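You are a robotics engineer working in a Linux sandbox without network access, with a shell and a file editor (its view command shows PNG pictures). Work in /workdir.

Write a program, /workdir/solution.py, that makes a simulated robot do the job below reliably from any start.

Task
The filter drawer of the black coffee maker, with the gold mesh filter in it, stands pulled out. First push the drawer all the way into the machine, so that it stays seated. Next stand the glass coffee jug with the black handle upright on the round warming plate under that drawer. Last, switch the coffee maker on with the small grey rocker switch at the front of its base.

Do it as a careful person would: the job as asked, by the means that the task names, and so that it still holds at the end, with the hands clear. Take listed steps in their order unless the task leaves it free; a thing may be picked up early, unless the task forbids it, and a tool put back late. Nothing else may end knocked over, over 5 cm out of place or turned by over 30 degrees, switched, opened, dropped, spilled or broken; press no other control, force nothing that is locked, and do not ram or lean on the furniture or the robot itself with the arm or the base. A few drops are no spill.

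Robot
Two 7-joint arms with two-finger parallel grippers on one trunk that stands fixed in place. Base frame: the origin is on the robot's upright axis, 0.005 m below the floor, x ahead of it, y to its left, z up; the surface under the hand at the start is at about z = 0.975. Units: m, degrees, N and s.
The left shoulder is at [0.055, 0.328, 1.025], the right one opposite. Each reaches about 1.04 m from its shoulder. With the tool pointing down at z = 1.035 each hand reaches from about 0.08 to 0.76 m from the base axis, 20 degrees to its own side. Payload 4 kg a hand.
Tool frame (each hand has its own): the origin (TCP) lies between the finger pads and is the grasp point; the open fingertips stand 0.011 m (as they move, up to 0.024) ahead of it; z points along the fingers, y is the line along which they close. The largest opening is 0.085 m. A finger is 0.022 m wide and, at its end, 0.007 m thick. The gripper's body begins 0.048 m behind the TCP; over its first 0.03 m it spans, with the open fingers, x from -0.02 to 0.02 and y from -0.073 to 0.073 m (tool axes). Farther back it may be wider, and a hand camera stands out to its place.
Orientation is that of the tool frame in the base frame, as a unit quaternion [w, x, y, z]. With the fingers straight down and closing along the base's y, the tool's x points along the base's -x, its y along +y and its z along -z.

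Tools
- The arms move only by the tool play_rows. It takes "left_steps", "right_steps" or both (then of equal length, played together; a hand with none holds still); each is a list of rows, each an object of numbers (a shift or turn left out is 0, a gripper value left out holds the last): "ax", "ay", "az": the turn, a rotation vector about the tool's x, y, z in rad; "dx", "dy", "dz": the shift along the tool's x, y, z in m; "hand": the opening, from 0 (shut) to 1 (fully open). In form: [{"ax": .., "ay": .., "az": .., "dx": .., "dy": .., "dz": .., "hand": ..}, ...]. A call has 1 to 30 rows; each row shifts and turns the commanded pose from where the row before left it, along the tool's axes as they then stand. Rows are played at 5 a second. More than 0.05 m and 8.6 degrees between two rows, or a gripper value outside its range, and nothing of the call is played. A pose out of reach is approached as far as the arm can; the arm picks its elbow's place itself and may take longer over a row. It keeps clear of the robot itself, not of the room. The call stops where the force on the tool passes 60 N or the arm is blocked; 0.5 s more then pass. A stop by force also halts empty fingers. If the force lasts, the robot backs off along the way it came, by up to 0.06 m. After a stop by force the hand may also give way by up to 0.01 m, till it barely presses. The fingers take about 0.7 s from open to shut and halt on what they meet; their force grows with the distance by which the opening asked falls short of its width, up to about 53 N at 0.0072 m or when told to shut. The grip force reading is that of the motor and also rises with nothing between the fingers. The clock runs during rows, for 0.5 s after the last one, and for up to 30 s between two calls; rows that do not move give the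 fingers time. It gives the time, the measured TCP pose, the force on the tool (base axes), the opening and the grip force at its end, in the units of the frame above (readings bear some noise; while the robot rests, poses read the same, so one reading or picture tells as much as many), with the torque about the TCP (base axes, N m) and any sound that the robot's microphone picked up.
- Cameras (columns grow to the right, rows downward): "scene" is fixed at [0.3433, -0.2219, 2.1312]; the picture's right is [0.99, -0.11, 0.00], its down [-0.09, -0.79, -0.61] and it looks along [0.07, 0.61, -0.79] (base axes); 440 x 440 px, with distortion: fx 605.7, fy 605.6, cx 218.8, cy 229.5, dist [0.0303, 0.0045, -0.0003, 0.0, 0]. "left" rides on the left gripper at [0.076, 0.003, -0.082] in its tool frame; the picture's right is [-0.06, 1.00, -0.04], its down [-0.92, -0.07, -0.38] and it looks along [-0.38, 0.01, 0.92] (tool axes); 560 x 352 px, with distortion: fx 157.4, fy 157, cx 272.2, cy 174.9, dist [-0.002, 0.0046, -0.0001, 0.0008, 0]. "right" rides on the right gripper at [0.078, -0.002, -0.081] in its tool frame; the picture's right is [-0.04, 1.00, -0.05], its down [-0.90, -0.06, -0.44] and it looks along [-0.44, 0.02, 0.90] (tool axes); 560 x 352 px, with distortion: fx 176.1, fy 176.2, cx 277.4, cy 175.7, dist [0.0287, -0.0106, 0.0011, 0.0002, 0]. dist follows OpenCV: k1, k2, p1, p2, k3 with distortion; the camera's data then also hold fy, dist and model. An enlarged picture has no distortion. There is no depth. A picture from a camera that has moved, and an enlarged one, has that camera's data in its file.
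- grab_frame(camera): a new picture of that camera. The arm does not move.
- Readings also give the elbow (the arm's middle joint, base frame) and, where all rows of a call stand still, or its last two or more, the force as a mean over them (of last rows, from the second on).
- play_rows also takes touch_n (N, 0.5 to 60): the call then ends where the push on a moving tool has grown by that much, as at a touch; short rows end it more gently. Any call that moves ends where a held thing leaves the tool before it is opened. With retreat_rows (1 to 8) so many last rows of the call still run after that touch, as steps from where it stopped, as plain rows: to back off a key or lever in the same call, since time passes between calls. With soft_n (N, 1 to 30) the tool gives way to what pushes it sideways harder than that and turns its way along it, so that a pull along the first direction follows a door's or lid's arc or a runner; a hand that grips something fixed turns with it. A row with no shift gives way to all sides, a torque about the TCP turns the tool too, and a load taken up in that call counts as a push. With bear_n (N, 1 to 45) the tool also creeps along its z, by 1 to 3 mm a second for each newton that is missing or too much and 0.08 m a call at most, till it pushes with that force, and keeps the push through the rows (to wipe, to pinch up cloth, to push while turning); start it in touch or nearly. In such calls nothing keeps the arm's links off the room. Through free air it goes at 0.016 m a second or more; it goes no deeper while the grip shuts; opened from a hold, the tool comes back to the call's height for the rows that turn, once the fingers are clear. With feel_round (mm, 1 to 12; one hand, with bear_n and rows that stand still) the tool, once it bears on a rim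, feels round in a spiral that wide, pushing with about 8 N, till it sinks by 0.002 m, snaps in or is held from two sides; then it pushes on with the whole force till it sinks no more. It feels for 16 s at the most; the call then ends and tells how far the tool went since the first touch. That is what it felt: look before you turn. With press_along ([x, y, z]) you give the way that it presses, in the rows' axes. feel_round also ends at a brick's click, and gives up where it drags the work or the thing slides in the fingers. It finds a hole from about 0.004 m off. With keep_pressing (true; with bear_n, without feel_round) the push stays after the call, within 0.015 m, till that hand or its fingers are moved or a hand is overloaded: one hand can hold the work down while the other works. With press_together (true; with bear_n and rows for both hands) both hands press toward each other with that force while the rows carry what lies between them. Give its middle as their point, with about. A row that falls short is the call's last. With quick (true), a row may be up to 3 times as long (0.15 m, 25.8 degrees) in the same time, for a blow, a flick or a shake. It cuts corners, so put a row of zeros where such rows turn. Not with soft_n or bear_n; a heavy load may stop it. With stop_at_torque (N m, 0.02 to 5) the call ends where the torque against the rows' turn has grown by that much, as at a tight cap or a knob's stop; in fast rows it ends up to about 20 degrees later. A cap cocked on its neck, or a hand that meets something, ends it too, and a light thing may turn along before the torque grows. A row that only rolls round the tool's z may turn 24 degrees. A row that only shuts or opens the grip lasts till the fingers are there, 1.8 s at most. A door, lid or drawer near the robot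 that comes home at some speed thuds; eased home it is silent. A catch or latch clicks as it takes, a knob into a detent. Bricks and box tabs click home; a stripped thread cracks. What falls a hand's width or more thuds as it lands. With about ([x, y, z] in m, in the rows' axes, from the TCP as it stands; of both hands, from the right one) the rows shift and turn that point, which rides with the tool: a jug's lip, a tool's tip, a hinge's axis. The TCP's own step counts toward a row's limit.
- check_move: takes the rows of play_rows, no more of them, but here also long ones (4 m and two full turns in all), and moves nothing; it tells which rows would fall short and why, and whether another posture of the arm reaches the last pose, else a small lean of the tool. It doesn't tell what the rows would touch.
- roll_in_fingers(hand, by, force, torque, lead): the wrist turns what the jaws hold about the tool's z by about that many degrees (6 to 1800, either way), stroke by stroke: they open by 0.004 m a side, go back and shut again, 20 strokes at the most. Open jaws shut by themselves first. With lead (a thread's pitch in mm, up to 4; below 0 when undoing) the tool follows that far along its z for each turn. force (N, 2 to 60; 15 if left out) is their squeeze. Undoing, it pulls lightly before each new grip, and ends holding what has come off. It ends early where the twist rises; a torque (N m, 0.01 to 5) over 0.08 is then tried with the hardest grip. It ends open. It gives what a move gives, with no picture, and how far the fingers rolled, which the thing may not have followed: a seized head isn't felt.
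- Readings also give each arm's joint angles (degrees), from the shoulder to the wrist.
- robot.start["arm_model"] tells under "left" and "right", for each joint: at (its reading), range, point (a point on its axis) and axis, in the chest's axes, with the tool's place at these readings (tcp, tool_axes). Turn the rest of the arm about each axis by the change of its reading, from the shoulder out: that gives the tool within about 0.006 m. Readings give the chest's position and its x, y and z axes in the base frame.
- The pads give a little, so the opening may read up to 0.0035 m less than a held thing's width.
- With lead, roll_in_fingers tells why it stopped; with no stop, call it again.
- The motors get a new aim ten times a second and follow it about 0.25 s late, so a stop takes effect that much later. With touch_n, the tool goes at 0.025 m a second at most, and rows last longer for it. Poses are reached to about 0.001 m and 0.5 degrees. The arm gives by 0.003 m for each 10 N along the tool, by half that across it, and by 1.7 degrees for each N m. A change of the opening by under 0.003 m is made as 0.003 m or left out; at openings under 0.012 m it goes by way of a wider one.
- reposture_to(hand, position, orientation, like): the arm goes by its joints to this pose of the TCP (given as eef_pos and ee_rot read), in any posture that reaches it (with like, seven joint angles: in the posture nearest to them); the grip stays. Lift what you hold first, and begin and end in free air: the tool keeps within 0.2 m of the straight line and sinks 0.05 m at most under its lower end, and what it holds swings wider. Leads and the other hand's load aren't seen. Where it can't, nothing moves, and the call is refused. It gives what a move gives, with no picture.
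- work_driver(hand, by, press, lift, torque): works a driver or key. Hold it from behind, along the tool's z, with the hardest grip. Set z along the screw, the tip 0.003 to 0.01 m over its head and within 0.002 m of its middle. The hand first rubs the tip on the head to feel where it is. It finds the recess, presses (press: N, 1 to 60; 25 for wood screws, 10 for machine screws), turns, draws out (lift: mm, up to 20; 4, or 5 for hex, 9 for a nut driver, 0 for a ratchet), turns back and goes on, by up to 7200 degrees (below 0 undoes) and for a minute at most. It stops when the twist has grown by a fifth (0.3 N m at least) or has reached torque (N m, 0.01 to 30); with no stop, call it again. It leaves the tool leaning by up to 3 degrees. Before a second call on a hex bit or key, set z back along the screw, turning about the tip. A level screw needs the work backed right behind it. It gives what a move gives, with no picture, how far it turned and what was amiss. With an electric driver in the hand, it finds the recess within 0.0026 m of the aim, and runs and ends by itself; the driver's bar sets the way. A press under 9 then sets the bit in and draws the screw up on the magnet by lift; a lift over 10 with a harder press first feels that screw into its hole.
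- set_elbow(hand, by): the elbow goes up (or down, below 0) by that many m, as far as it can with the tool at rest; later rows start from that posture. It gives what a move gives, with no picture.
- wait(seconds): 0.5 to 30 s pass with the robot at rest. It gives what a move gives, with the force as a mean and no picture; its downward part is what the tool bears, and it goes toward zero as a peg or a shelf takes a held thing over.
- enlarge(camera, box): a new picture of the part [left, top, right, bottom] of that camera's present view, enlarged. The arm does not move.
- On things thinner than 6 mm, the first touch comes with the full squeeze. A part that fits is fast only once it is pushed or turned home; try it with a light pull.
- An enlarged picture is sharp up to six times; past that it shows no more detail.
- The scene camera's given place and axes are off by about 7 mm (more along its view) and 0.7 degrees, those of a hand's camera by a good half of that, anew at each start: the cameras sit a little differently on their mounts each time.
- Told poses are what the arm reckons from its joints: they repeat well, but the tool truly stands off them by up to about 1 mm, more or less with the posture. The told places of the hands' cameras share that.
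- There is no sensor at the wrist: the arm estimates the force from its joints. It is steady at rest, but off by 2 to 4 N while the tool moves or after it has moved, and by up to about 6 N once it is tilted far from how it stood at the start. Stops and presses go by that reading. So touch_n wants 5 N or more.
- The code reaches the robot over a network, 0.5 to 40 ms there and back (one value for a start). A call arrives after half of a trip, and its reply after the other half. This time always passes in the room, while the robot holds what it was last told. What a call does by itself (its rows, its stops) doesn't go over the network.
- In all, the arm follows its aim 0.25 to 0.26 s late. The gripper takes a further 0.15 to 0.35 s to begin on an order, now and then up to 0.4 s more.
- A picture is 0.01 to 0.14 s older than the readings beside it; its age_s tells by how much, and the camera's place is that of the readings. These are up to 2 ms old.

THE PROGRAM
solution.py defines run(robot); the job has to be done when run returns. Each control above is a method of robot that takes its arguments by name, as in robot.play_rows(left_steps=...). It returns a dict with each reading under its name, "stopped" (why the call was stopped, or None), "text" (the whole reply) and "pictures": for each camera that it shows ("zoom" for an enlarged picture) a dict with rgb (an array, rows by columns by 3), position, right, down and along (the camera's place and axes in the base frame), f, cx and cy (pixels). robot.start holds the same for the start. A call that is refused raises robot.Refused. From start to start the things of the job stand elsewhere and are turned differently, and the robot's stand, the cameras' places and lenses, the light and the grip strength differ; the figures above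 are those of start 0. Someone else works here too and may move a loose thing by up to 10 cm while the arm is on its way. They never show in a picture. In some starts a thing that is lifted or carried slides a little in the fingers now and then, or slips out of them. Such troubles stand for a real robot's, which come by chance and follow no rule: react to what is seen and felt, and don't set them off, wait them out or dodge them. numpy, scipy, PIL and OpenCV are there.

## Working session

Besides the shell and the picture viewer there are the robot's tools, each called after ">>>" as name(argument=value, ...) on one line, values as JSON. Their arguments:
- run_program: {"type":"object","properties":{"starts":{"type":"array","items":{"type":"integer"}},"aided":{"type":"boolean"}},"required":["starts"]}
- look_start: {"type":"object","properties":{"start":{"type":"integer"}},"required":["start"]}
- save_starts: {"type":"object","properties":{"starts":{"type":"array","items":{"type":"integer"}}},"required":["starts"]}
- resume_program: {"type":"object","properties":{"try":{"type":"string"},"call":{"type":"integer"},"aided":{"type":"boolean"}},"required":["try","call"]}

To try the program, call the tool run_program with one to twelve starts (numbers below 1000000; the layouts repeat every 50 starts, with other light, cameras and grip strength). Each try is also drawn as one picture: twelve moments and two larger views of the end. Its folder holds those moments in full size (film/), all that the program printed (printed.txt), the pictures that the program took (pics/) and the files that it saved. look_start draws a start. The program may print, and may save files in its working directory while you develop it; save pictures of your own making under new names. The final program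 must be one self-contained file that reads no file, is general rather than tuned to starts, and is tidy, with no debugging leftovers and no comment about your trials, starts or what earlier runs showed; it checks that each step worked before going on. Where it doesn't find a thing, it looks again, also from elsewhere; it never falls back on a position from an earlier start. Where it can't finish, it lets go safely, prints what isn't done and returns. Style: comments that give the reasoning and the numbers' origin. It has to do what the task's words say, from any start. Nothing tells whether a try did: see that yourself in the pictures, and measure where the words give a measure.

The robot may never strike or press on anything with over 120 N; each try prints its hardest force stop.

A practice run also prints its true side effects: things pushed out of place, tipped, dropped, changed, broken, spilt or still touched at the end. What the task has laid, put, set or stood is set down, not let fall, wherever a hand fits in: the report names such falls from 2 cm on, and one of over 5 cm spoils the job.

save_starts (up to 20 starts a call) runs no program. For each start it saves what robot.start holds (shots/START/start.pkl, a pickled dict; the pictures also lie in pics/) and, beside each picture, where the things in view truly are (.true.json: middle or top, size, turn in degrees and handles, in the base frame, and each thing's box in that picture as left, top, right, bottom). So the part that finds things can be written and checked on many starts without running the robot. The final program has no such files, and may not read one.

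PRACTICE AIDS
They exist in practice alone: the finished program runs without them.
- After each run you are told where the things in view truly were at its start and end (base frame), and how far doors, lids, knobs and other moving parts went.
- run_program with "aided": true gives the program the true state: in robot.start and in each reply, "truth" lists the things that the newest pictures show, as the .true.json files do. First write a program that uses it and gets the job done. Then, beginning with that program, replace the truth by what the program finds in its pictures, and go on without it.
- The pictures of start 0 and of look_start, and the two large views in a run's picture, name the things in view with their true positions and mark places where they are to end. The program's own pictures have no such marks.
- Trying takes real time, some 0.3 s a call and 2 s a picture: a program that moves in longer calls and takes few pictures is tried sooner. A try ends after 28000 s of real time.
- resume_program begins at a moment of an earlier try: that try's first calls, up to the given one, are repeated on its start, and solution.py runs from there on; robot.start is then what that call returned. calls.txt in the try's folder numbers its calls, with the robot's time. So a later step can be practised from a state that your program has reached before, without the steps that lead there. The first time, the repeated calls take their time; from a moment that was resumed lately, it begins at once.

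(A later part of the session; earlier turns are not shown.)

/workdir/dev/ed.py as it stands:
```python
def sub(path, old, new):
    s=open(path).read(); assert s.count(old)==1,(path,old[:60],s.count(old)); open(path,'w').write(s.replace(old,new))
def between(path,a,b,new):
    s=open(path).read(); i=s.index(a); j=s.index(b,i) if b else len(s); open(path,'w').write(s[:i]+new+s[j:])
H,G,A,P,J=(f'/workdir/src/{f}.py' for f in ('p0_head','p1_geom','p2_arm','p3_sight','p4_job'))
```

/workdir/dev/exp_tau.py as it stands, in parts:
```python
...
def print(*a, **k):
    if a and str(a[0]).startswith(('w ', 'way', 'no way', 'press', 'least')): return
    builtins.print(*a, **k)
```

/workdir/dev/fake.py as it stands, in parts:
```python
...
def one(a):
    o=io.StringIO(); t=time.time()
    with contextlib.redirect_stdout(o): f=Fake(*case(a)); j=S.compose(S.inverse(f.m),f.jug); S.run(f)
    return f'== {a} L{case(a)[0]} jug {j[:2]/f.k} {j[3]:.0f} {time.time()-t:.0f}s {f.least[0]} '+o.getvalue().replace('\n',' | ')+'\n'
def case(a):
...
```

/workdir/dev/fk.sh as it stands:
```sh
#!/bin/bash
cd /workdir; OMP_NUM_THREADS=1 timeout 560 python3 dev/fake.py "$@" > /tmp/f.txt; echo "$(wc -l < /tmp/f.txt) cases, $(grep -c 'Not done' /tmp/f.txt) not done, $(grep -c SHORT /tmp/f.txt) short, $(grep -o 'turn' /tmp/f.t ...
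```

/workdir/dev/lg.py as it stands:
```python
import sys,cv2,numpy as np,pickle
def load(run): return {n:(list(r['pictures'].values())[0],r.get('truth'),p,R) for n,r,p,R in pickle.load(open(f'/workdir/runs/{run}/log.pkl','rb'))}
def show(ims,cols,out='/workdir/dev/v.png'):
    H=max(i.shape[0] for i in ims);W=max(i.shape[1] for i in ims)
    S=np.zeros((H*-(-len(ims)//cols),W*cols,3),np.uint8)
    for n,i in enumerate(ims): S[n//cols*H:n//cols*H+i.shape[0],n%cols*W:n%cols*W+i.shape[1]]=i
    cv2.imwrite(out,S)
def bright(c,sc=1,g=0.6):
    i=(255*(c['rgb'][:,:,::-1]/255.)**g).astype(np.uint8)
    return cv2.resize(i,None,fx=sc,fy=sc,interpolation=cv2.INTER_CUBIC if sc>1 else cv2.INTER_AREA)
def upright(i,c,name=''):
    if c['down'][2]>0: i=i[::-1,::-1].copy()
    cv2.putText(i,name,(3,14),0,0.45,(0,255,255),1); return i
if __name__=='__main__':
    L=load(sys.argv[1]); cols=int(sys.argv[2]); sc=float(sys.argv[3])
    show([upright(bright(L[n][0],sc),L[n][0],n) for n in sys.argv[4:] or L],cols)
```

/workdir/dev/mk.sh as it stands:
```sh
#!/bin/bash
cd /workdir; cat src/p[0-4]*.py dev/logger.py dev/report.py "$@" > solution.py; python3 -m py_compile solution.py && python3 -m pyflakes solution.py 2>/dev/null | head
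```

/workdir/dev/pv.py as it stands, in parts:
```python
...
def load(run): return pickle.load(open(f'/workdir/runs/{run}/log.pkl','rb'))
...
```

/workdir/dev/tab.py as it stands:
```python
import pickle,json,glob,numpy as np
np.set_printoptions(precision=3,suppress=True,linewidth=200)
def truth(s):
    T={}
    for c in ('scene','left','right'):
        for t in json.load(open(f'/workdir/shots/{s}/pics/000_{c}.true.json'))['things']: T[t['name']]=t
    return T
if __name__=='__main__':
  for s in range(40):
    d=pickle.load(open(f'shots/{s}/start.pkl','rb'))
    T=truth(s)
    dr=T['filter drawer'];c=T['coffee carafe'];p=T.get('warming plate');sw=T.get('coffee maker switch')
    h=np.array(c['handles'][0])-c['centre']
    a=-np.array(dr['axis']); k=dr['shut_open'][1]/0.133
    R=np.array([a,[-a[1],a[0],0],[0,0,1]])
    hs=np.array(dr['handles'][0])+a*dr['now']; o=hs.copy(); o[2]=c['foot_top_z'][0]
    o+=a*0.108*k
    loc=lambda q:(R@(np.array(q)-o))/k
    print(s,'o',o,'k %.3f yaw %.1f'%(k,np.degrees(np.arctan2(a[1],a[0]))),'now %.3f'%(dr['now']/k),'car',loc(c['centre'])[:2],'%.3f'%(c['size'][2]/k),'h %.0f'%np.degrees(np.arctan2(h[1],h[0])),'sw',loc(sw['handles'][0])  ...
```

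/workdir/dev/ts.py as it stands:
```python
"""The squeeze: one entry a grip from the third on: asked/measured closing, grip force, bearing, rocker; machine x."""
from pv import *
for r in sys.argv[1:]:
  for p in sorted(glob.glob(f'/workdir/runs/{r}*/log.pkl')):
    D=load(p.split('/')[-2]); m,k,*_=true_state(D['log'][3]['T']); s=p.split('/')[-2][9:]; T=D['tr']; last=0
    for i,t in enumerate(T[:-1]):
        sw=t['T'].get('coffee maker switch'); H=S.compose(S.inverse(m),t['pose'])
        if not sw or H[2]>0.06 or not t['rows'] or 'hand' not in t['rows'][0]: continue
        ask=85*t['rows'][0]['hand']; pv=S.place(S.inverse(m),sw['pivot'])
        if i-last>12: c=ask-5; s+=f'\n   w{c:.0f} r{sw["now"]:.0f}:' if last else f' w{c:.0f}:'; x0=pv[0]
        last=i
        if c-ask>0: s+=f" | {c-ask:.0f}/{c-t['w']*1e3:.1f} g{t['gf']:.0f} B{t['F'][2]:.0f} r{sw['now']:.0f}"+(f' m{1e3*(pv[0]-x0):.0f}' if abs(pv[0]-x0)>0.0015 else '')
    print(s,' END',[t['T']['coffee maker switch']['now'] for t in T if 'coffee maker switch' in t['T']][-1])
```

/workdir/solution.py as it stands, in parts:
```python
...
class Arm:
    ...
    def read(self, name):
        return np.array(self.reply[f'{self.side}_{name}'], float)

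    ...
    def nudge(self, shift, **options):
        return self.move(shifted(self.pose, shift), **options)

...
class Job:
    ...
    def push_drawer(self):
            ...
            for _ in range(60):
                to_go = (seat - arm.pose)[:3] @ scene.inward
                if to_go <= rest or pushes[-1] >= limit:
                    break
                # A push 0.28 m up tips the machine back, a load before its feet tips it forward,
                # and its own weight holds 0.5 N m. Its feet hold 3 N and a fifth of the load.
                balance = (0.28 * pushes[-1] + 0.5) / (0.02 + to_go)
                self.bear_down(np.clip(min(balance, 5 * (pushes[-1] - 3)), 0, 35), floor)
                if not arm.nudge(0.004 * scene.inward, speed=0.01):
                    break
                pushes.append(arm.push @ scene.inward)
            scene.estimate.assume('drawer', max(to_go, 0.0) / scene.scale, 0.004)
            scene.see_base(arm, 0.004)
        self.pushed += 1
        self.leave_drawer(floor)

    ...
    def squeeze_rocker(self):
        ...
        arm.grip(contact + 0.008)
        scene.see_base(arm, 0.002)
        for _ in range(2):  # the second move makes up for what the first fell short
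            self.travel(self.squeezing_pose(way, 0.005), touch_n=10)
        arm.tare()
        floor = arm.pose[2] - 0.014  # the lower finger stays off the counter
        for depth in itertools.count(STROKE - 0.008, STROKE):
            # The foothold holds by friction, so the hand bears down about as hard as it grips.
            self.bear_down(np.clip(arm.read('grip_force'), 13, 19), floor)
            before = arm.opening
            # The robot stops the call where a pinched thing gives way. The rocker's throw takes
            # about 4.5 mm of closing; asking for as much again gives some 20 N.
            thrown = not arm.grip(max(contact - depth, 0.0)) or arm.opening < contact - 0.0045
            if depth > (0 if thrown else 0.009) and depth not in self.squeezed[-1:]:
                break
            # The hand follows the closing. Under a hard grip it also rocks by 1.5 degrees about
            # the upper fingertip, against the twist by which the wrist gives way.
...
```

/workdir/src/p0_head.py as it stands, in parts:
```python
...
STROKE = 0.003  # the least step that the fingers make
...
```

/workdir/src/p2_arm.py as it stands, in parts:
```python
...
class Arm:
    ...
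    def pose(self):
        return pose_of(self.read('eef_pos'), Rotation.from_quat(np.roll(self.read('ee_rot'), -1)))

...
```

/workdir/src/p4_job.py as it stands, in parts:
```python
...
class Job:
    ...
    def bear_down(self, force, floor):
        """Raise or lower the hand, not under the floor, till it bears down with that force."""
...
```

```bash
cd /workdir/dev && grep -o "^== [0-9]* \|s -0\.[0-9]* " /tmp/f.txt | tr -d '\n' | grep -o "== [0-9]* s -0\.[0-9]*"; grep -n "def gap" -A12 fake.py | cut -c1-220; cat > x_resume.py <<'EOF'

_run3 = run
def run(robot):
    robot.start['pictures'] = {s: robot.grab_frame(camera=s)['pictures'][s] for s in ('left', 'right')}
    _run3(robot)
EOF
python3 - <<'EOF'
from pv import *
D=load('058_start75'); c=[l['clock'] for l in D['log'] if l['name'].startswith('see_rocker')][0]
print([l.strip() for l in open('/workdir/runs/058_start75/calls.txt') if abs(float(l.split()[1])-c)<1])
EOF
./mk.sh
```

```text
== 4 s -0.006
== 5 s -0.007
== 17 s -0.018
== 21 s -0.007
== 29 s -0.027
51:    def gap(s,a,q):
52-        b=a.balls(q,S.hand_balls(a.opening)[1]); b[...,:3]=S.place(S.inverse(s.m),b[...,:3]); g=S.box_gaps(b,s.k*np.array(S.KITCHEN))
53-        if g.min()<s.least[0]: s.least=(round(g.min(),3),[int(x) for x in np.unravel_index(g.argmin(),g.shape)[1:]])
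54-    least=(1,0)
55-    def check_move(s,**k): return {'text':''}
56-    def play_rows(s,left_steps=None,right_steps=None,**o):
57-        side='left' if left_steps else 'right'; a=s.arms[side]; a.reply=s.now; p=a.pose; q=a.joints[None]; w=a.opening
58-        for r in left_steps or right_steps:
59-            g=lambda *k:[r.get(x,0) for x in k]
60-            assert np.linalg.norm(g('dx','dy','dz'))<=0.05 and np.degrees(np.linalg.norm(g('ax','ay','az')))<8.6
61-            p=S.compose(p,S.pose_of(g('dx','dy','dz'),S.Rotation.from_rotvec(g('ax','ay','az'))))
62-            q,ok=a.follow(q,p[None])
63-            if not ok[0]: q,ok=a.follow(q,p[None])
['138 163.6 s play_rows', '139 163.6 s enlarge', '140 164.0 s enlarge']
```

>>> run_program(starts=[75,52,81,82], aided=true)

```text
start 75: the program ran to its end; ended at 276 s after 201 calls; force stops 0; side effects: none; picture: runs/059_start75/film.png
truly, at the start (base frame, m): filter drawer middle [0.587, 0.423, 1.221], slid to 0.1156 (shut 0.0, open 0.131); coffee carafe middle [0.488, 0.422, 1.042], turned -98.0 degrees; coffee maker switch middle [0.633, 0.423, 0.989], turned to -12.0 degrees (shut -12.0, open 12.0); floral pot lid middle [0.504, 0.121, 1.074], turned -90.0 degrees; mesh coffee filter middle [0.609, 0.423, 1.237], turned -90.0 degrees; glass turntable plate middle [0.521, -0.119, 1.04], turned -90.0 degrees; dishwasher latch middle [0.326, -0.348, 0.85], slid to 0.0 (shut 0.0, open 0.058); glass turntable plate middle [0.521, -0.115, 1.028], turned -90.0 degrees; plastic bowl lid middle [0.709, -0.406, 1.108], turned 90.0 degrees; stemless wine glass middle [0.704, -0.283, 1.03], turned -90.0 degrees; water tank middle [0.73, 0.301, 1.11], turned -90.0 degrees; baking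 sheet middle [0.52, -0.018, 1.009], turned -88.0 degrees; dish rack middle [0.689, -0.523, 1.046], turned -90.0 degrees; drying mat middle [0.546, -0.037, 0.971], turned -90.0 degrees; baking sheet middle [0.52, -0.014, 0.997], turned -90.0 degrees; baking sheet middle [0.52, -0.01, 0.985], turned -92.0 degrees
truly, at the end (base frame, m): filter drawer middle [0.712, 0.424, 1.221], slid to 0.0 (shut 0.0, open 0.131); coffee carafe middle [0.718, 0.412, 1.084], turned -63.0 degrees; coffee maker switch middle [0.643, 0.427, 0.99], turned to 12.0 degrees (shut -12.0, open 12.0); glass turntable plate middle [0.521, -0.119, 1.04], turned -90.0 degrees; dishwasher latch middle [0.326, -0.348, 0.85], slid to 0.0 (shut 0.0, open 0.058); glass turntable plate middle [0.521, -0.115, 1.028], turned -90.0 degrees; floral pot lid middle [0.504, 0.121, 1.074], turned -90.0 degrees; plastic bowl lid middle [0.709, -0.406, 1.108], turned 90.0 degrees; stemless wine glass middle [0.704, -0.283, 1.03], turned -90.0 degrees; baking sheet middle [0.52, -0.018, 1.009], turned -88.0 degrees; water tank middle [0.734, 0.301, 1.11], turned -93.0 degrees; dish rack middle [0.689, -0.523, 1.046], turned -90.0 degrees; drying mat middle [0.546, -0.037, 0.971], turned -90.0 degrees; baking sheet middle [0.52, -0.014, 0.997], turned -90.0 degrees; baking sheet middle [0.52, -0.01, 0.985], turned -92.0 degrees; round storage lid middle [0.655, -0.594, 1.06], turned -90.0 degrees
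truly, parts that move: filter drawer slides from 0 (shut) to 131 (open) mm: 115.6 at the start, -0 to 115.6 on the way, 0 at the end; coffee maker switch turns from -12 (shut) to 12 (open) degrees: -12 at the start, -12 to 12 on the way, 12 at the end; dishwasher latch slides from 0 (shut) to 58 (open) mm: 0 at the start, 0 to 0 on the way, 0 at the end; towel drawer slides from 0 (shut) to 399 (open) mm: 0 at the start, 0 to 0 on the way, 0 at the end
M79 115/117; M86 115/117; B!58; M87 -0/0; - 
 turn 23 14mm p90 c1.5; 
 place 210 14mm p30 c1.9; 
 place 210 14mm p30 c1.7; R81 -12/-12; 
 sq c0.2 w24 16 143 100; R87 3/3; 
 sq c0.0 w25 24 143 110; R87 12/12; M91 -1/0;

start 52: the program ran to its end; ended at 261 s after 187 calls; force stops 0; side effects: none; picture: runs/059_start52/film.png
truly, at the start (base frame, m): filter drawer middle [0.631, 0.397, 1.211], slid to 0.1105 (shut 0.0, open 0.131); coffee carafe middle [0.421, 0.398, 1.033], turned 95.0 degrees; coffee maker switch middle [0.672, 0.394, 0.98], turned to -12.0 degrees (shut -12.0, open 12.0); glass turntable plate middle [0.514, -0.135, 1.031], turned -95.0 degrees; glass turntable plate middle [0.514, -0.131, 1.021], turned -95.0 degrees; floral pot lid middle [0.518, 0.104, 1.066], turned -95.0 degrees; mesh coffee filter middle [0.653, 0.395, 1.226], turned -95.0 degrees; plastic bowl lid middle [0.674, -0.438, 1.098], turned 74.0 degrees; baking sheet middle [0.522, -0.035, 1.002], turned -93.0 degrees; dish rack middle [0.645, -0.552, 1.036], turned -95.0 degrees; drying mat middle [0.545, -0.055, 0.962], turned -95.0 degrees; baking sheet middle [0.522, -0.03, 0.989], turned -95.0 degrees; round storage lid middle [0.604, -0.619, 1.05], turned -95.0 degrees; baking sheet middle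 [0.52, -0.023, 0.976], turned -98.0 degrees; dishwasher stop button middle [0.28, -0.26, 0.765], slid to -0.0 (shut 0.0, open 0.003); wooden drain board middle [0.65, -0.548, 0.964], turned -95.0 degrees
truly, at the end (base frame, m): filter drawer middle [0.742, 0.388, 1.211], slid to 0.0 (shut 0.0, open 0.131); coffee carafe middle [0.746, 0.377, 1.074], turned -65.0 degrees; coffee maker switch middle [0.673, 0.394, 0.98], turned to 12.0 degrees (shut -12.0, open 12.0); glass turntable plate middle [0.514, -0.135, 1.031], turned -95.0 degrees; glass turntable plate middle [0.514, -0.131, 1.021], turned -95.0 degrees; plastic bowl lid middle [0.674, -0.438, 1.098], turned 74.0 degrees; floral pot lid middle [0.518, 0.104, 1.066], turned -95.0 degrees; baking sheet middle [0.522, -0.035, 1.002], turned -93.0 degrees; dish rack middle [0.645, -0.552, 1.036], turned -95.0 degrees; drying mat middle [0.545, -0.055, 0.962], turned -95.0 degrees; baking sheet middle [0.522, -0.03, 0.989], turned -95.0 degrees; round storage lid middle [0.604, -0.619, 1.05], turned -95.0 degrees; water tank middle [0.758, 0.265, 1.1], turned -95.0 degrees; baking sheet middle [0.52, -0.023, 0.976], turned -98.0 degrees; dishwasher stop button middle [0.28, -0.26, 0.765], slid to -0.0 (shut 0.0, open 0.003); wooden drain board middle [0.65, -0.548, 0.964], turned -95.0 degrees
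truly, parts that move: filter drawer slides from 0 (shut) to 131 (open) mm: 110.5 at the start, -0 to 110.5 on the way, 0 at the end; coffee maker switch turns from -12 (shut) to 12 (open) degrees: -12 at the start, -12 to 12 on the way, 12 at the end; dishwasher stop button slides from 0 (shut) to 3 (open) mm: -0 at the start, -0 to -0 on the way, -0 at the end; dishwasher hot wash button slides from 0 (shut) to 3 (open) mm: -0 at the start, -0 to -0 on the way, -0 at the end; towel drawer slides from 0 (shut) to 397 (open) mm: 0 at the start, 0 to 0 on the way, 0 at the end
M81 5,2,2,1.8,k1 116/112; M89 114/112; M87 0/0; - 
 turn -160 14mm p90 c2.7; J!100 69,0; Beginning anew: the jug has been moved
J!100 69,0; - 
 turn -160 7mm p90 c6.5; swing 
 place 210 14mm p45 c2.7; R80 -11/-12; 
 sq c0.0 w25 24 143 -70; R86 12/12; M88 0/0;

start 81: the program ran to its end; ended at 292 s after 204 calls; force stops 0; side effects: none; picture: runs/059_start81/film.png
truly, at the start (base frame, m): filter drawer middle [0.579, 0.43, 1.243], slid to 0.1256 (shut 0.0, open 0.134); coffee carafe middle [0.502, 0.41, 1.06], turned -169.0 degrees; coffee maker switch middle [0.634, 0.429, 1.006], turned to -12.0 degrees (shut -12.0, open 12.0); floral pot lid middle [0.493, 0.125, 1.099], turned -91.0 degrees; glass turntable plate middle [0.504, -0.122, 1.06], turned -91.0 degrees; glass turntable plate middle [0.504, -0.117, 1.049], turned -91.0 degrees; mesh coffee filter middle [0.602, 0.429, 1.258], turned -91.0 degrees; plastic bowl lid middle [0.689, -0.418, 1.127], turned 89.0 degrees; stemless wine glass middle [0.717, -0.308, 1.048], turned -59.0 degrees; water tank middle [0.729, 0.302, 1.13], turned -91.0 degrees; baking sheet middle [0.506, -0.019, 1.029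], turned -90.0 degrees; dish rack middle [0.665, -0.536, 1.064], turned -91.0 degrees; drying mat middle [0.532, -0.038, 0.988], turned -91.0 degrees; baking sheet middle [0.506, -0.014, 1.016], turned -91.0 degrees; round storage lid middle [0.629, -0.596, 1.078], turned -92.0 degrees; baking sheet middle [0.504, -0.009, 1.003], turned -94.0 degrees
truly, at the end (base frame, m): filter drawer middle [0.707, 0.428, 1.243], slid to 0.0 (shut 0.0, open 0.134); coffee carafe middle [0.711, 0.417, 1.103], turned -62.0 degrees; coffee maker switch middle [0.637, 0.431, 1.007], turned to 12.0 degrees (shut -12.0, open 12.0); glass turntable plate middle [0.504, -0.122, 1.06], turned -91.0 degrees; glass turntable plate middle [0.504, -0.117, 1.049], turned -91.0 degrees; plastic bowl lid middle [0.689, -0.418, 1.127], turned 89.0 degrees; floral pot lid middle [0.493, 0.125, 1.099], turned -91.0 degrees; stemless wine glass middle [0.717, -0.308, 1.048], turned -59.0 degrees; baking sheet middle [0.506, -0.019, 1.029], turned -90.0 degrees; dish rack middle [0.665, -0.536, 1.064], turned -91.0 degrees; drying mat middle [0.532, -0.038, 0.988], turned -91.0 degrees; baking sheet middle [0.506, -0.014, 1.016], turned -91.0 degrees; round storage lid middle [0.629, -0.596, 1.078], turned -92.0 degrees; baking sheet middle [0.504, -0.009, 1.003], turned -94.0 degrees; water tank middle [0.73, 0.303, 1.13], turned -92.0 degrees; wooden drain board middle [0.67, -0.534, 0.99], turned -91.0 degrees
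truly, parts that move: filter drawer slides from 0 (shut) to 134 (open) mm: 125.6 at the start, -0 to 125.6 on the way, 0 at the end; coffee maker switch turns from -12 (shut) to 12 (open) degrees: -12 at the start, -12 to 12 on the way, 12 at the end
M81 124/125; M80 124/125; B74; M84 -1/0; - 
 turn 93 7mm p90 c5.7; swing 
 place 210 14mm p30 c2.9; swing 
 place 210 14mm p30 c1.7; R84 -12/-12; 
 sq c0.1 w25 16 143 100; R87 6/6; 
 sq c0.1 w25 16 143 100; R85 12/12; M88 -0/0;

start 82: the program ran to its end; ended at 309 s after 208 calls; force stops 0; side effects: none; picture: runs/059_start82/film.png
truly, at the start (base frame, m): filter drawer middle [0.537, 0.506, 1.09], slid to 0.1013 (shut 0.0, open 0.119); coffee carafe middle [0.399, 0.48, 0.928], turned 56.0 degrees; warming plate top [0.661, 0.516, 0.899], turned -85.0 degrees; coffee maker switch middle [0.576, 0.509, 0.88], turned to -12.0 degrees (shut -12.0, open 12.0); mesh coffee filter middle [0.557, 0.508, 1.104], turned -85.0 degrees; floral pot lid middle [0.481, 0.229, 0.959], turned -85.0 degrees; round storage lid middle [0.671, -0.405, 0.944], turned -85.0 degrees; plastic bowl lid middle [0.704, -0.239, 0.987], turned 88.0 degrees; dish rack middle [0.695, -0.341, 0.928], turned -85.0 degrees; dishwasher latch middle [0.354, -0.209, 0.754], slid to 0.0 (shut 0.0, open 0.052); wooden drain board middle [0.699, -0.339, 0.866], turned -85.0 degrees; tub lid middle [0.758, -0.381, 0.951], turned -85.0 degrees; glass turntable plate middle [0.513, 0.011, 0.925], turned -85.0 degrees; glass turntable plate middle [0.513, 0.015, 0.915], turned -85.0 degrees; stemless wine glass middle [0.692, -0.123, 0.917], turned -85.0 degrees; water tank middle [0.672, 0.406, 0.99], turned -85.0 degrees
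truly, at the end (base frame, m): filter drawer middle [0.64, 0.516, 1.09], slid to 0.0 (shut 0.0, open 0.119); coffee carafe middle [0.642, 0.507, 0.966], turned -63.0 degrees; warming plate top [0.663, 0.518, 0.899], turned -86.0 degrees; coffee maker switch middle [0.577, 0.512, 0.881], turned to 12.0 degrees (shut -12.0, open 12.0); floral pot lid middle [0.481, 0.229, 0.959], turned -85.0 degrees; mesh coffee filter middle [0.66, 0.518, 1.104], turned -86.0 degrees; round storage lid middle [0.671, -0.405, 0.944], turned -85.0 degrees; plastic bowl lid middle [0.704, -0.239, 0.987], turned 88.0 degrees; water tank middle [0.672, 0.408, 0.99], turned -86.0 degrees; dish rack middle [0.695, -0.341, 0.928], turned -85.0 degrees; dishwasher latch middle [0.354, -0.209, 0.754], slid to 0.0 (shut 0.0, open 0.052); coffee maker middle [0.696, 0.486, 1.023], turned -86.0 degrees; wooden drain board middle [0.699, -0.339, 0.866], turned -85.0 degrees; baking sheet middle [0.506, 0.104, 0.897], turned -84.0 degrees; tub lid middle [0.758, -0.381, 0.951], turned -85.0 degrees; glass turntable plate middle [0.513, 0.011, 0.925], turned -85.0 degrees
truly, parts that move: filter drawer slides from 0 (shut) to 119 (open) mm: 101.3 at the start, -0 to 101.3 on the way, 0 at the end; coffee maker switch turns from -12 (shut) to 12 (open) degrees: -12 at the start, -12 to 12 on the way, 12 at the end; dishwasher latch slides from 0 (shut) to 52 (open) mm: 0 at the start, 0 to 0 on the way, 0 at the end; cup cupboard left door turns from 0 (shut) to 86 (open) degrees: 0 at the start, 0 to 0 on the way, 0 at the end; dishwasher program dial turns from 0 (shut) to 180 (open) degrees: 0 at the start, 0 to 0 on the way, 0 at the end; towel drawer slides from 0 (shut) to 361 (open) mm: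 0 at the start, 0 to 0 on the way, 0 at the end
swing M81 -7,-3,3,0.2,k-10 111/113; M81 113/113; swing swing M90 -1/0; - 
 turn -111 12mm p90 c3.6; J!95 9,0; Beginning anew: the jug has been moved
J!100 45,0; - - 
 turn -62 6mm p90 c6.2; - 
 turn -50 12mm p90 c4.3; 
 place 203 12mm p45 c5.9; swing R87 -12/-12; 
 sq c0.5 w25 32 149 -90; R86 12/12; M92 -1/0;
```

```bash
cd /workdir/dev && python3 - <<'EOF'
from pv import *
for p in sorted(glob.glob('/workdir/runs/05[89]*/log.pkl')+glob.glob('/workdir/runs/046*/log.pkl')):
    D=pickle.load(open(p,'rb')); T=D['tr']; d=lambda t:t['T'].get('filter drawer',{}).get('now',np.nan)*1e3
    i=[i for i,t in enumerate(T) if d(t)<0.15]
    h=[j for j,t in enumerate(T) if t['heard']]
    i=h[0] if h else i[0]
    print(p.split('/')[-2][9:],[T[j]['heard'] for j in h],[round(d(t),1) for t in T[i-2:i+2]],'F',[int(-t['F'][0]) for t in T[i-2:i+2]],'rows',len(T[i]['rows']),'dt %.1f'%(T[i]['clock']-T[i-1]['clock']))
EOF
sed -i 's/{f.least\[0\]}/{f.least}/; s/\[int(x) for x in np.unravel_index(g.argmin(),g.shape)\[1:\]\])/[int(x) for x in np.unravel_index(g.argmin(),g.shape)[1:]],s.n)/; s/^    def gap(s,a,q):/    n=0\n    def gap(s,a,q):\n        s.n+=1/' fake.py; SHOW='==' ./fk.sh 17 29
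```

```text
65 ['thud'] [6.7, 2.8, -0.0, -0.0] F [2, 2, 7, 10] rows 2 dt 0.9
66 [] [4.8, 1.1, -0.0, -0.0] F [-2, 0, 5, 6] rows 2 dt 0.9
67 [] [4.9, 1.2, -0.0, -0.0] F [3, 3, 9, 12] rows 2 dt 1.0
68 ['thud'] [7.8, 3.7, -0.0, -0.0] F [0, 1, 2, 7] rows 2 dt 0.9
69 ['thud'] [8.7, 4.4, 0.3, -0.0] F [3, 3, 2, 9] rows 2 dt 0.9
70 [] [5.1, 1.1, -0.0, -0.0] F [3, 2, 7, 7] rows 2 dt 0.9
71 ['thud'] [8.0, 3.7, -0.0, -0.0] F [3, 3, 4, 4] rows 2 dt 0.9
72 ['thud'] [7.1, 3.7, 0.1, -0.0] F [3, 3, 3, 11] rows 2 dt 0.9
73 [] [5.4, 1.6, -0.0, -0.0] F [0, 1, 7, 5] rows 2 dt 0.9
74 ['thud'] [7.2, 3.4, -0.0, -0.0] F [1, 1, 3, 4] rows 2 dt 0.9
75 ['thud'] [2.7, 2.6, -0.0, -0.0] F [4, 4, 6, 9] rows 2 dt 0.9
76 ['thud'] [6.2, 2.4, -0.0, -0.0] F [0, 0, 5, 5] rows 2 dt 0.9
77 ['thud'] [8.5, 4.4, 0.8, -0.0] F [6, 5, 5, 11] rows 2 dt 0.9
78 ['thud'] [8.3, 4.6, 0.3, -0.0] F [4, 4, 4, 5] rows 2 dt 0.9
79 [] [5.1, 1.0, -0.0, -0.0] F [1, 1, 6, 8] rows 2 dt 0.9
80 ['thud'] [7.2, 2.5, -0.0, -0.0] F [5, 5, 7, 9] rows 2 dt 0.9
52 [] [2.5, 2.5, -0.0, -0.0] F [3, 2, 6, 5] rows 2 dt 0.9
75 [] [5.8, 1.5, -0.0, -0.0] F [2, 1, 7, 7] rows 2 dt 0.9
81 ['thud'] [5.8, 1.5, -0.0, -0.0] F [0, 0, 5, 4] rows 2 dt 0.9
82 ['thud'] [6.0, 2.1, -0.0, -0.0] F [1, 1, 4, 7] rows 2 dt 1.0
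2 cases, 0 not done, 0 short, 3 turns
== 17 L17 jug [-0.2   -0.028] 73 38s (np.float64(-0.018), [23, 0], 2) push0/38s c1.5 ; - - turn87s c6.1 ; - turn50 c2.3 ; place203s c4.0 ; sq c1.9 ; 
== 29 L29 jug [-0.241  0.012] -35 31s (np.float64(-0.027), [23, 0], 1) push20/38 c1.0 ; - turn230s c7.8 ; place203s c5.0 ; sq c1.9 ; 
```

```bash
cd /workdir/dev && python3 - <<'EOF'
from ed import *
sub(J,"""                if not arm.nudge(0.004 * scene.inward, speed=0.01):
""","""                if not arm.nudge(0.004 * scene.inward, speed=0.005):  # eased home, with no thud
""")
EOF
./mk.sh dev/x_resume.py; cd ..; python3 - <<'EOF'
s=open('solution.py').read()
old="np.clip(arm.read('grip_force'), 13, 19), floor)"; assert old in s
open('solution.py','w').write(s.replace(old,"np.clip(arm.read('grip_force'), 13, 19) + 4 * min(len(self.squeezed), 3), floor)"))
EOF
```

```text
(no output)
```

>>> resume_program(try="058_start75", call=138, aided=true)

```text
start 75: the program ran to its end; ended at 433 s after 162 calls; force stops 0; side effects: none; picture: runs/060_start75/film.png
truly, at the start (base frame, m): filter drawer middle [0.587, 0.423, 1.221], slid to 0.1156 (shut 0.0, open 0.131); coffee carafe middle [0.488, 0.422, 1.042], turned -98.0 degrees; coffee maker switch middle [0.633, 0.423, 0.989], turned to -12.0 degrees (shut -12.0, open 12.0); floral pot lid middle [0.504, 0.121, 1.074], turned -90.0 degrees; mesh coffee filter middle [0.609, 0.423, 1.237], turned -90.0 degrees; glass turntable plate middle [0.521, -0.119, 1.04], turned -90.0 degrees; dishwasher latch middle [0.326, -0.348, 0.85], slid to 0.0 (shut 0.0, open 0.058); glass turntable plate middle [0.521, -0.115, 1.028], turned -90.0 degrees; plastic bowl lid middle [0.709, -0.406, 1.108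], turned 90.0 degrees; stemless wine glass middle [0.704, -0.283, 1.03], turned -90.0 degrees; water tank middle [0.73, 0.301, 1.11], turned -90.0 degrees; baking sheet middle [0.52, -0.018, 1.009], turned -88.0 degrees; dish rack middle [0.689, -0.523, 1.046], turned -90.0 degrees; drying mat middle [0.546, -0.037, 0.971], turned -90.0 degrees; baking sheet middle [0.52, -0.014, 0.997], turned -90.0 degrees; baking sheet middle [0.52, -0.01, 0.985], turned -92.0 degrees
truly, at the end (base frame, m): filter drawer middle [0.708, 0.425, 1.221], slid to 0.0 (shut 0.0, open 0.131); coffee carafe middle [0.71, 0.426, 1.084], turned -92.0 degrees; coffee maker switch middle [0.639, 0.427, 0.99], turned to 11.7 degrees (shut -12.0, open 12.0); glass turntable plate middle [0.521, -0.119, 1.04], turned -90.0 degrees; dishwasher latch middle [0.326, -0.348, 0.85], slid to 0.0 (shut 0.0, open 0.058); glass turntable plate middle [0.521, -0.115, 1.028], turned -90.0 degrees; floral pot lid middle [0.504, 0.121, 1.074], turned -90.0 degrees; plastic bowl lid middle [0.709, -0.406, 1.108], turned 90.0 degrees; stemless wine glass middle [0.704, -0.283, 1.03], turned -90.0 degrees; baking sheet middle [0.52, -0.018, 1.009], turned -88.0 degrees; dish rack middle [0.689, -0.523, 1.046], turned -90.0 degrees; water tank middle [0.732, 0.303, 1.11], turned -92.0 degrees; drying mat middle [0.546, -0.037, 0.971], turned -90.0 degrees; baking sheet middle [0.52, -0.014, 0.997], turned -90.0 degrees; baking sheet middle [0.52, -0.01, 0.985], turned -92.0 degrees; round storage lid middle [0.655, -0.594, 1.06], turned -90.0 degrees
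truly, parts that move: filter drawer slides from 0 (shut) to 131 (open) mm: 115.6 at the start, -0 to 115.6 on the way, 0 at the end; coffee maker switch turns from -12 (shut) to 12 (open) degrees: -12 at the start, -12 to 11.7 on the way, 11.7 at the end; dishwasher latch slides from 0 (shut) to 58 (open) mm: 0 at the start, 0 to 0 on the way, 0 at the end; towel drawer slides from 0 (shut) to 399 (open) mm: 0 at the start, 0 to 0 on the way, 0 at the end
M80 -2/0; M86 -1/0; R84 -12/-12; 
 sq c0.3 w43 24 131 130; R87 4/4; 
 sq c0.6 w46 8 137 -50; R87 4/4; 
 sq c0.6 w46 8 137 -50; R87 5/5; 
 sq c0.5 w43 16 131 -50; R87 11/12; M90 -0/0;
```

```bash
cd /workdir/dev && python3 ts.py 060
```

```text
75 w43: | 1/-0.4 g5 B14 r-12 | 4/1.3 g17 B16 r-12 | 7/2.9 g24 B17 r-12 m2 | 10/8.1 g20 B19 r3 m2 | 7/7.3 g0 B2 r4 m2
   w46 r4: | 1/-0.9 g7 B20 r4 | 4/2.0 g7 B20 r4 | 7/5.1 g7 B22 r4
   w46 r4: | 1/-1.5 g8 B23 r4 | 4/1.1 g8 B25 r4 | 7/4.5 g8 B24 r4 | 10/7.1 g18 B25 r5 | 6/5.6 g0 B1 r5
   w43 r5: | 1/-2.3 g10 B29 r5 | 4/1.3 g11 B29 r5 | 7/3.7 g10 B29 r5 | 10/7.3 g17 B31 r7 m2 | 13/9.0 g21 B31 r12 m2 | 8/5.4 g9 B29 r12 m3  END 11.7
```

```bash
cd /workdir && wc -l src/*.py && grep -n "def squeeze_rocker" -A75 src/p4_job.py && cat dev/mk.sh
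```

```text
   85 src/p0_head.py
  141 src/p1_geom.py
  329 src/p2_arm.py
  543 src/p3_sight.py
  596 src/p4_job.py
 1694 total
508:    def squeeze_rocker(self):
509-        """Press the rocker by closing the fingers, while the upper one pins the machine down.
510-
511-        A plain push would slide the machine away before a stiff rocker gives. Such a rocker
512-        feels just like one at its stop, and closing on against the stop drags the fingers
513-        over it. So a squeeze ends early, but not at the same stroke as the one before it.
514-        """
515-        arm, scene = self.arm, self.scene
516-        arm.grip(0.04)  # midway between the narrow squeezes and the wide ones
517-        way = self.go(self.plan_switching)
518-        if way is None:
519-            raise GiveUp('the hand has no way to the switch')
520-        contact, closing = way.squeeze.opening, rotation(scene.machine).apply(way.squeeze.closing)
521-        arm.grip(contact + 0.008)
522-        scene.see_base(arm, 0.002)
523-        for _ in range(2):  # the second move makes up for what the first fell short
524-            self.travel(self.squeezing_pose(way, 0.005), touch_n=10)
525-        arm.tare()
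526-        floor = arm.pose[2] - 0.014  # the lower finger stays off the counter
527-        for depth in itertools.count(STROKE - 0.008, STROKE):
528-            # The foothold holds by friction, so the hand bears down about as hard as it grips.
529-            self.bear_down(np.clip(arm.read('grip_force'), 13, 19), floor)
530-            before = arm.opening
531-            # The robot stops the call where a pinched thing gives way. The rocker's throw takes
532-            # about 4.5 mm of closing; asking for as much again gives some 20 N.
533-            thrown = not arm.grip(max(contact - depth, 0.0)) or arm.opening < contact - 0.0045
534-            if depth > (0 if thrown else 0.009) and depth not in self.squeezed[-1:]:
535-                break
536-            # The hand follows the closing. Under a hard grip it also rocks by 1.5 degrees about
537-            # the upper fingertip, against the twist by which the wrist gives way.
538-            pose = shifted(arm.pose, closing * (before - arm.opening) / 2)
539-            fingers = rotation(pose).apply((0, 0, 1))
540-            rock = 1.5 * (arm.read('grip_force') > 12) * np.cross(fingers, closing)
541-            lever = closing * arm.opening / 2 + fingers * tip_reach(arm.opening)
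542-            arm.move(changed(pose, np.r_[np.cross(lever, np.radians(rock)), rock]))
543-        self.squeezed.append(depth)
544-        self.leave_rocker()
545-
546-    def leave_rocker(self):
547-        """Take the fingers off lengthwise, so that they don't wipe the rocker back."""
548-        arm = self.arm
549-        if arm.read('grip_force') > 8:  # pinching, they would snap over its top edge
550-            arm.grip(arm.opening + 0.001)
551-            arm.nudge(arm.give)
552-        arm.move(backed(arm.pose, 0.008), speed=0.005)
553-        # Where they slip off, the robot may stop the call; the last move still clears them.
554-        for distance in (0.01, self.RUN_UP - 0.01):
555-            arm.move(backed(arm.pose, distance))
556-
557-    # ---- the whole
558-
559-    def achieve(self, is_done, attempt, attempts):
560-        """Make attempts till the look shows that it is done."""
561-        for made in range(attempts + 1):
562-            try:
563-                if is_done():
564-                    return
565-                if made < attempts:
566-                    attempt()
567-            except Mishap as mishap:
568-                print(f'Beginning anew: {mishap}')
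569-                self.let_go()
570-        raise GiveUp(f'{attempts} attempts failed')
571-
572-    def withdraw(self):
573-        """Let go of what is held, and take the hand well away from the machine."""
574-        self.let_go()
575-        if self.scene.kitchen is not None:
576-            with contextlib.suppress(Mishap):
577-                self.view(*self.DRAWER_VIEWS[0])
578-
579-
580-def run(robot):
581-    """Do the three steps in their order; if one can't be done, stop there and say so."""
582-    job = Job(robot)
583-    drawer = 'shut the filter drawer', job.drawer_is_shut, job.push_drawer, 5
#!/bin/bash
cd /workdir; cat src/p[0-4]*.py dev/logger.py dev/report.py "$@" > solution.py; python3 -m py_compile solution.py && python3 -m pyflakes solution.py 2>/dev/null | head
```

```bash
cd /workdir && sed -n 395,507p src/p4_job.py && sed -n 578,600p src/p4_job.py
```

```text
        self.trail = [scene.jug]
        self.travel(compose(scene.jug, way.grasp.hand), touch_n=10)
        arm.grip(0.0)
        if abs(arm.opening - way.grasp.thickness) > 0.004:  # the pads give by up to 3.5 mm
            raise Mishap('the fingers missed the jug')
        self.hold = way.grasp.hand
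        self.carry(shifted(scene.jug, (0, 0, self.LIFT)))
        self.check_hold()

    def carry(self, jug, **options):
        """Bring the held jug to that pose."""
        self.travel(compose(jug, self.hold), speed=0.08, **options)
        self.trail.append(jug)

    def holds_jug(self):
        return self.hold is not None and self.arm.opening > 0.003  # half of the rim's thickness

    def check_hold(self):
        """See how the jug has slid in the fingers; the next move makes up for it."""
        if not self.holds_jug():
            raise Mishap('the jug slipped out of the fingers')
        seen = self.scene.see_held_jug(self.arm, self.hold)
        self.hold = compose(inverse(self.scene.jug), self.arm.pose)
        return seen

    def set_down(self):
        """Lower the jug till the counter or the plate has taken over most of its 5 N."""
        scene = self.scene
        if self.arm.nudge((0, 0, 0.005 - self.LIFT), speed=0.01, touch_n=7):
            self.press((0, 0, -1), 0.025, 3.5)
        jug = compose(self.arm.pose, inverse(self.hold))
        x, y, _ = scene.local(jug[:3])
        scene.expect_jug(np.r_[scene.point(x, y, PLATE_Z if x > BASE[0][0] else 0), jug[3], 0, 0])

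    def release(self):
        self.arm.grip(self.OPENING)
        self.hold, self.trail = None, []
        self.arm.move(backed(self.arm.pose, self.RUN_UP), speed=0.08)

    def let_go(self):
        """End a hold safely: the jug goes back the way it came and is set down."""
        if self.holds_jug():
            self.arm.move(*(compose(jug, self.hold) for jug in self.trail[:0:-1]), speed=0.08)
            self.set_down()
        if self.trail:
            self.release()

    def place_jug(self, way):
        """Carry the jug over the plate; near the machine a touch stops it."""
        self.take_jug(way)
        before, level, over = self.placing_stations(way)
        self.carry(before)
        self.carry(level, touch_n=8)
        if not self.check_hold():
            raise Mishap('the jug has slid far in the fingers')
        self.carry(level, touch_n=8)
        if np.linalg.norm((self.hold - way.grasp.hand)[:3]) > 0.005:  # more than sight is off
            routes = self.routes().branch('grasp', [grasp_at(self.hold)])
            if not self.carried(routes, lambda _: over).ways:
                raise Mishap('the jug has slid so far that the hand would meet the drawer')
        self.carry(over, touch_n=8)
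        # Under the drawer there is no room to lift a jug that has slid; it is only centred.
        self.check_hold()
        self.carry(np.r_[over[:2], min(over[2], self.scene.jug[2]), over[3:]], touch_n=8)

    def turn_jug(self, way):
        """Turn the jug low over the counter, and level it again at the end."""
        self.take_jug(way)
        stations = self.turning_stations(way)
        for station in stations:
            self.carry(station)
        self.check_hold()
        self.carry(stations[-1])

    def move_jug(self):
        """Put the jug on the plate or, if its handle is out of reach for that, turn it first."""
        self.arm.grip(self.OPENING)
        way = self.go(self.plan_placing)
        if way is not None:
            self.place_jug(way)
        else:
            self.dead_ends.append(self.scene.jug)
            way = self.go(self.plan_turning)
            if way is None:
                raise GiveUp('the hand has no way to take the jug')
            self.turn_jug(way)
        self.set_down()
        self.release()

    # ---- the switch

    def machine_is_on(self):
        """The task says that it is off, so no look counts as on before the rocker was pressed."""
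        scene = self.scene
        self.inspect(lambda arm: scene.see_base(arm) and scene.see_rocker(arm),
                     'the switch', self.SWITCH_VIEWS)
        # Sight may be off by a degree or two; with every squeeze more of a shortfall is put on it.
        return bool(self.squeezed) and scene.rocker > ROCKER_THROW - 0.5 * len(self.squeezed)

    def squeezing_pose(self, way, height):
        """The upper fingertip that high over its foothold, the lower one 8 mm off the rocker."""
        squeeze = way.squeeze
        opening = squeeze.opening + 0.008
        pose = shifted(squeeze.pose, (0, 0, height) - squeeze.closing * opening / 2)
        return compose(self.scene.machine, backed(pose, tip_reach(opening)))

    def plan_switching(self):
        opening, options = self.arm.opening, squeezes(self.scene.scale)
        routes = self.routes().branch('squeeze', options, lambda option: option.cost)
        routes = routes.approach(
            lambda way: backed(self.squeezing_pose(way, 0.005), self.RUN_UP + 0.01), opening)
        return routes.extend(lambda way: self.squeezing_pose(way, 0), opening, touching=True).best()



def run(robot):
    """Do the three steps in their order; if one can't be done, stop there and say so."""
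    job = Job(robot)
    drawer = 'shut the filter drawer', job.drawer_is_shut, job.push_drawer, 5
    # The jug may take four grasps even where it is not moved and does not slip.
    jug = 'stand the jug on the warming plate', job.jug_is_on_plate, job.move_jug, 12
    switch = 'switch the coffee maker on', job.machine_is_on, job.squeeze_rocker, 8
    steps = [drawer, jug, switch, drawer, jug]  # the first two have to hold in the end, too
    try:
        job.find_machine()
        while steps:
            job.achieve(*steps[0][1:])
            del steps[0]
    except (GiveUp, Mishap, robot.Refused) as reason:
        undone = steps[:-2] or steps[:1]
        print(f'Not done: {"; ".join(step[0] for step in undone)} ({reason}).')
    job.withdraw()
```

```bash
cd /workdir && python3 - <<'E'
p='src/p4_job.py'
s=open(p).read()
old="""        floor = arm.pose[2] - 0.014  # the lower finger stays off the counter
        for depth in itertools.count(STROKE - 0.008, STROKE):
            # The foothold holds by friction, so the hand bears down about as hard as it grips.
            self.bear_down(np.clip(arm.read('grip_force'), 13, 19), floor)
"""
new="""        floor = arm.pose[2] - 0.014  # the lower finger stays off the counter
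        # A rocker that has withstood two squeezes is stiff: the foothold gets 6, then 12 N more.
        firmer = 6 * np.clip(len(self.squeezed) - 1, 0, 2)
        for depth in itertools.count(STROKE - 0.008, STROKE):
            # The foothold holds by friction, so the hand bears down about as hard as it grips.
            self.bear_down(np.clip(arm.read('grip_force'), 13, 19) + firmer, floor)
"""
assert old in s
open(p,'w').write(s.replace(old,new))
E
dev/mk.sh; awk 'length>100' src/*.py | head; grep -n "def bear_down" -A22 src/p4_job.py
```

```text
131:    def bear_down(self, force, floor):
132-        """Raise or lower the hand, not under the floor, till it bears down with that force."""
133-        arm = self.arm
134-        for _ in range(20):
135-            # Reaching out, the arm gives by 0.6 mm a newton or more, so 0.4 can't overshoot.
136-            # It counts as blocked once it gives by about 3 cm, which leaves 6 mm for the push.
137-            sink = np.clip(4e-4 * (force + arm.push[2]), -0.005, 0.005)
138-            sink = min(sink, arm.pose[2] - floor, 0.024 - arm.give[2])
139-            if abs(sink) < 0.001 or not arm.nudge((0, 0, -sink)):
140-                break
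141-
142-    def view(self, target, distance, yaw, dip):
143-        """Bring the camera as near to that view of the target as there is room for."""
144-        def viewpoint(way):
145-            further, aside, steeper = way.change
146-            heading, pitch = self.scene.yaw + yaw + aside, dip + steeper
147-            eye = backed(tool_pose(self.scene.point(*target), heading, pitch), distance + further)
148-            # 17 degrees above the tool's axis is the middle of what the fingers leave in view.
149-            pose = tool_pose(eye[:3], heading, pitch + 17)
150-            return np.r_[place(pose, -self.arm.camera), pose[3:]]
151-
152-        def plan():
153-            changes = list(itertools.product((0, 0.05), (0, -15, 15, -30, 30), (0, -12, 12, -24)))
```

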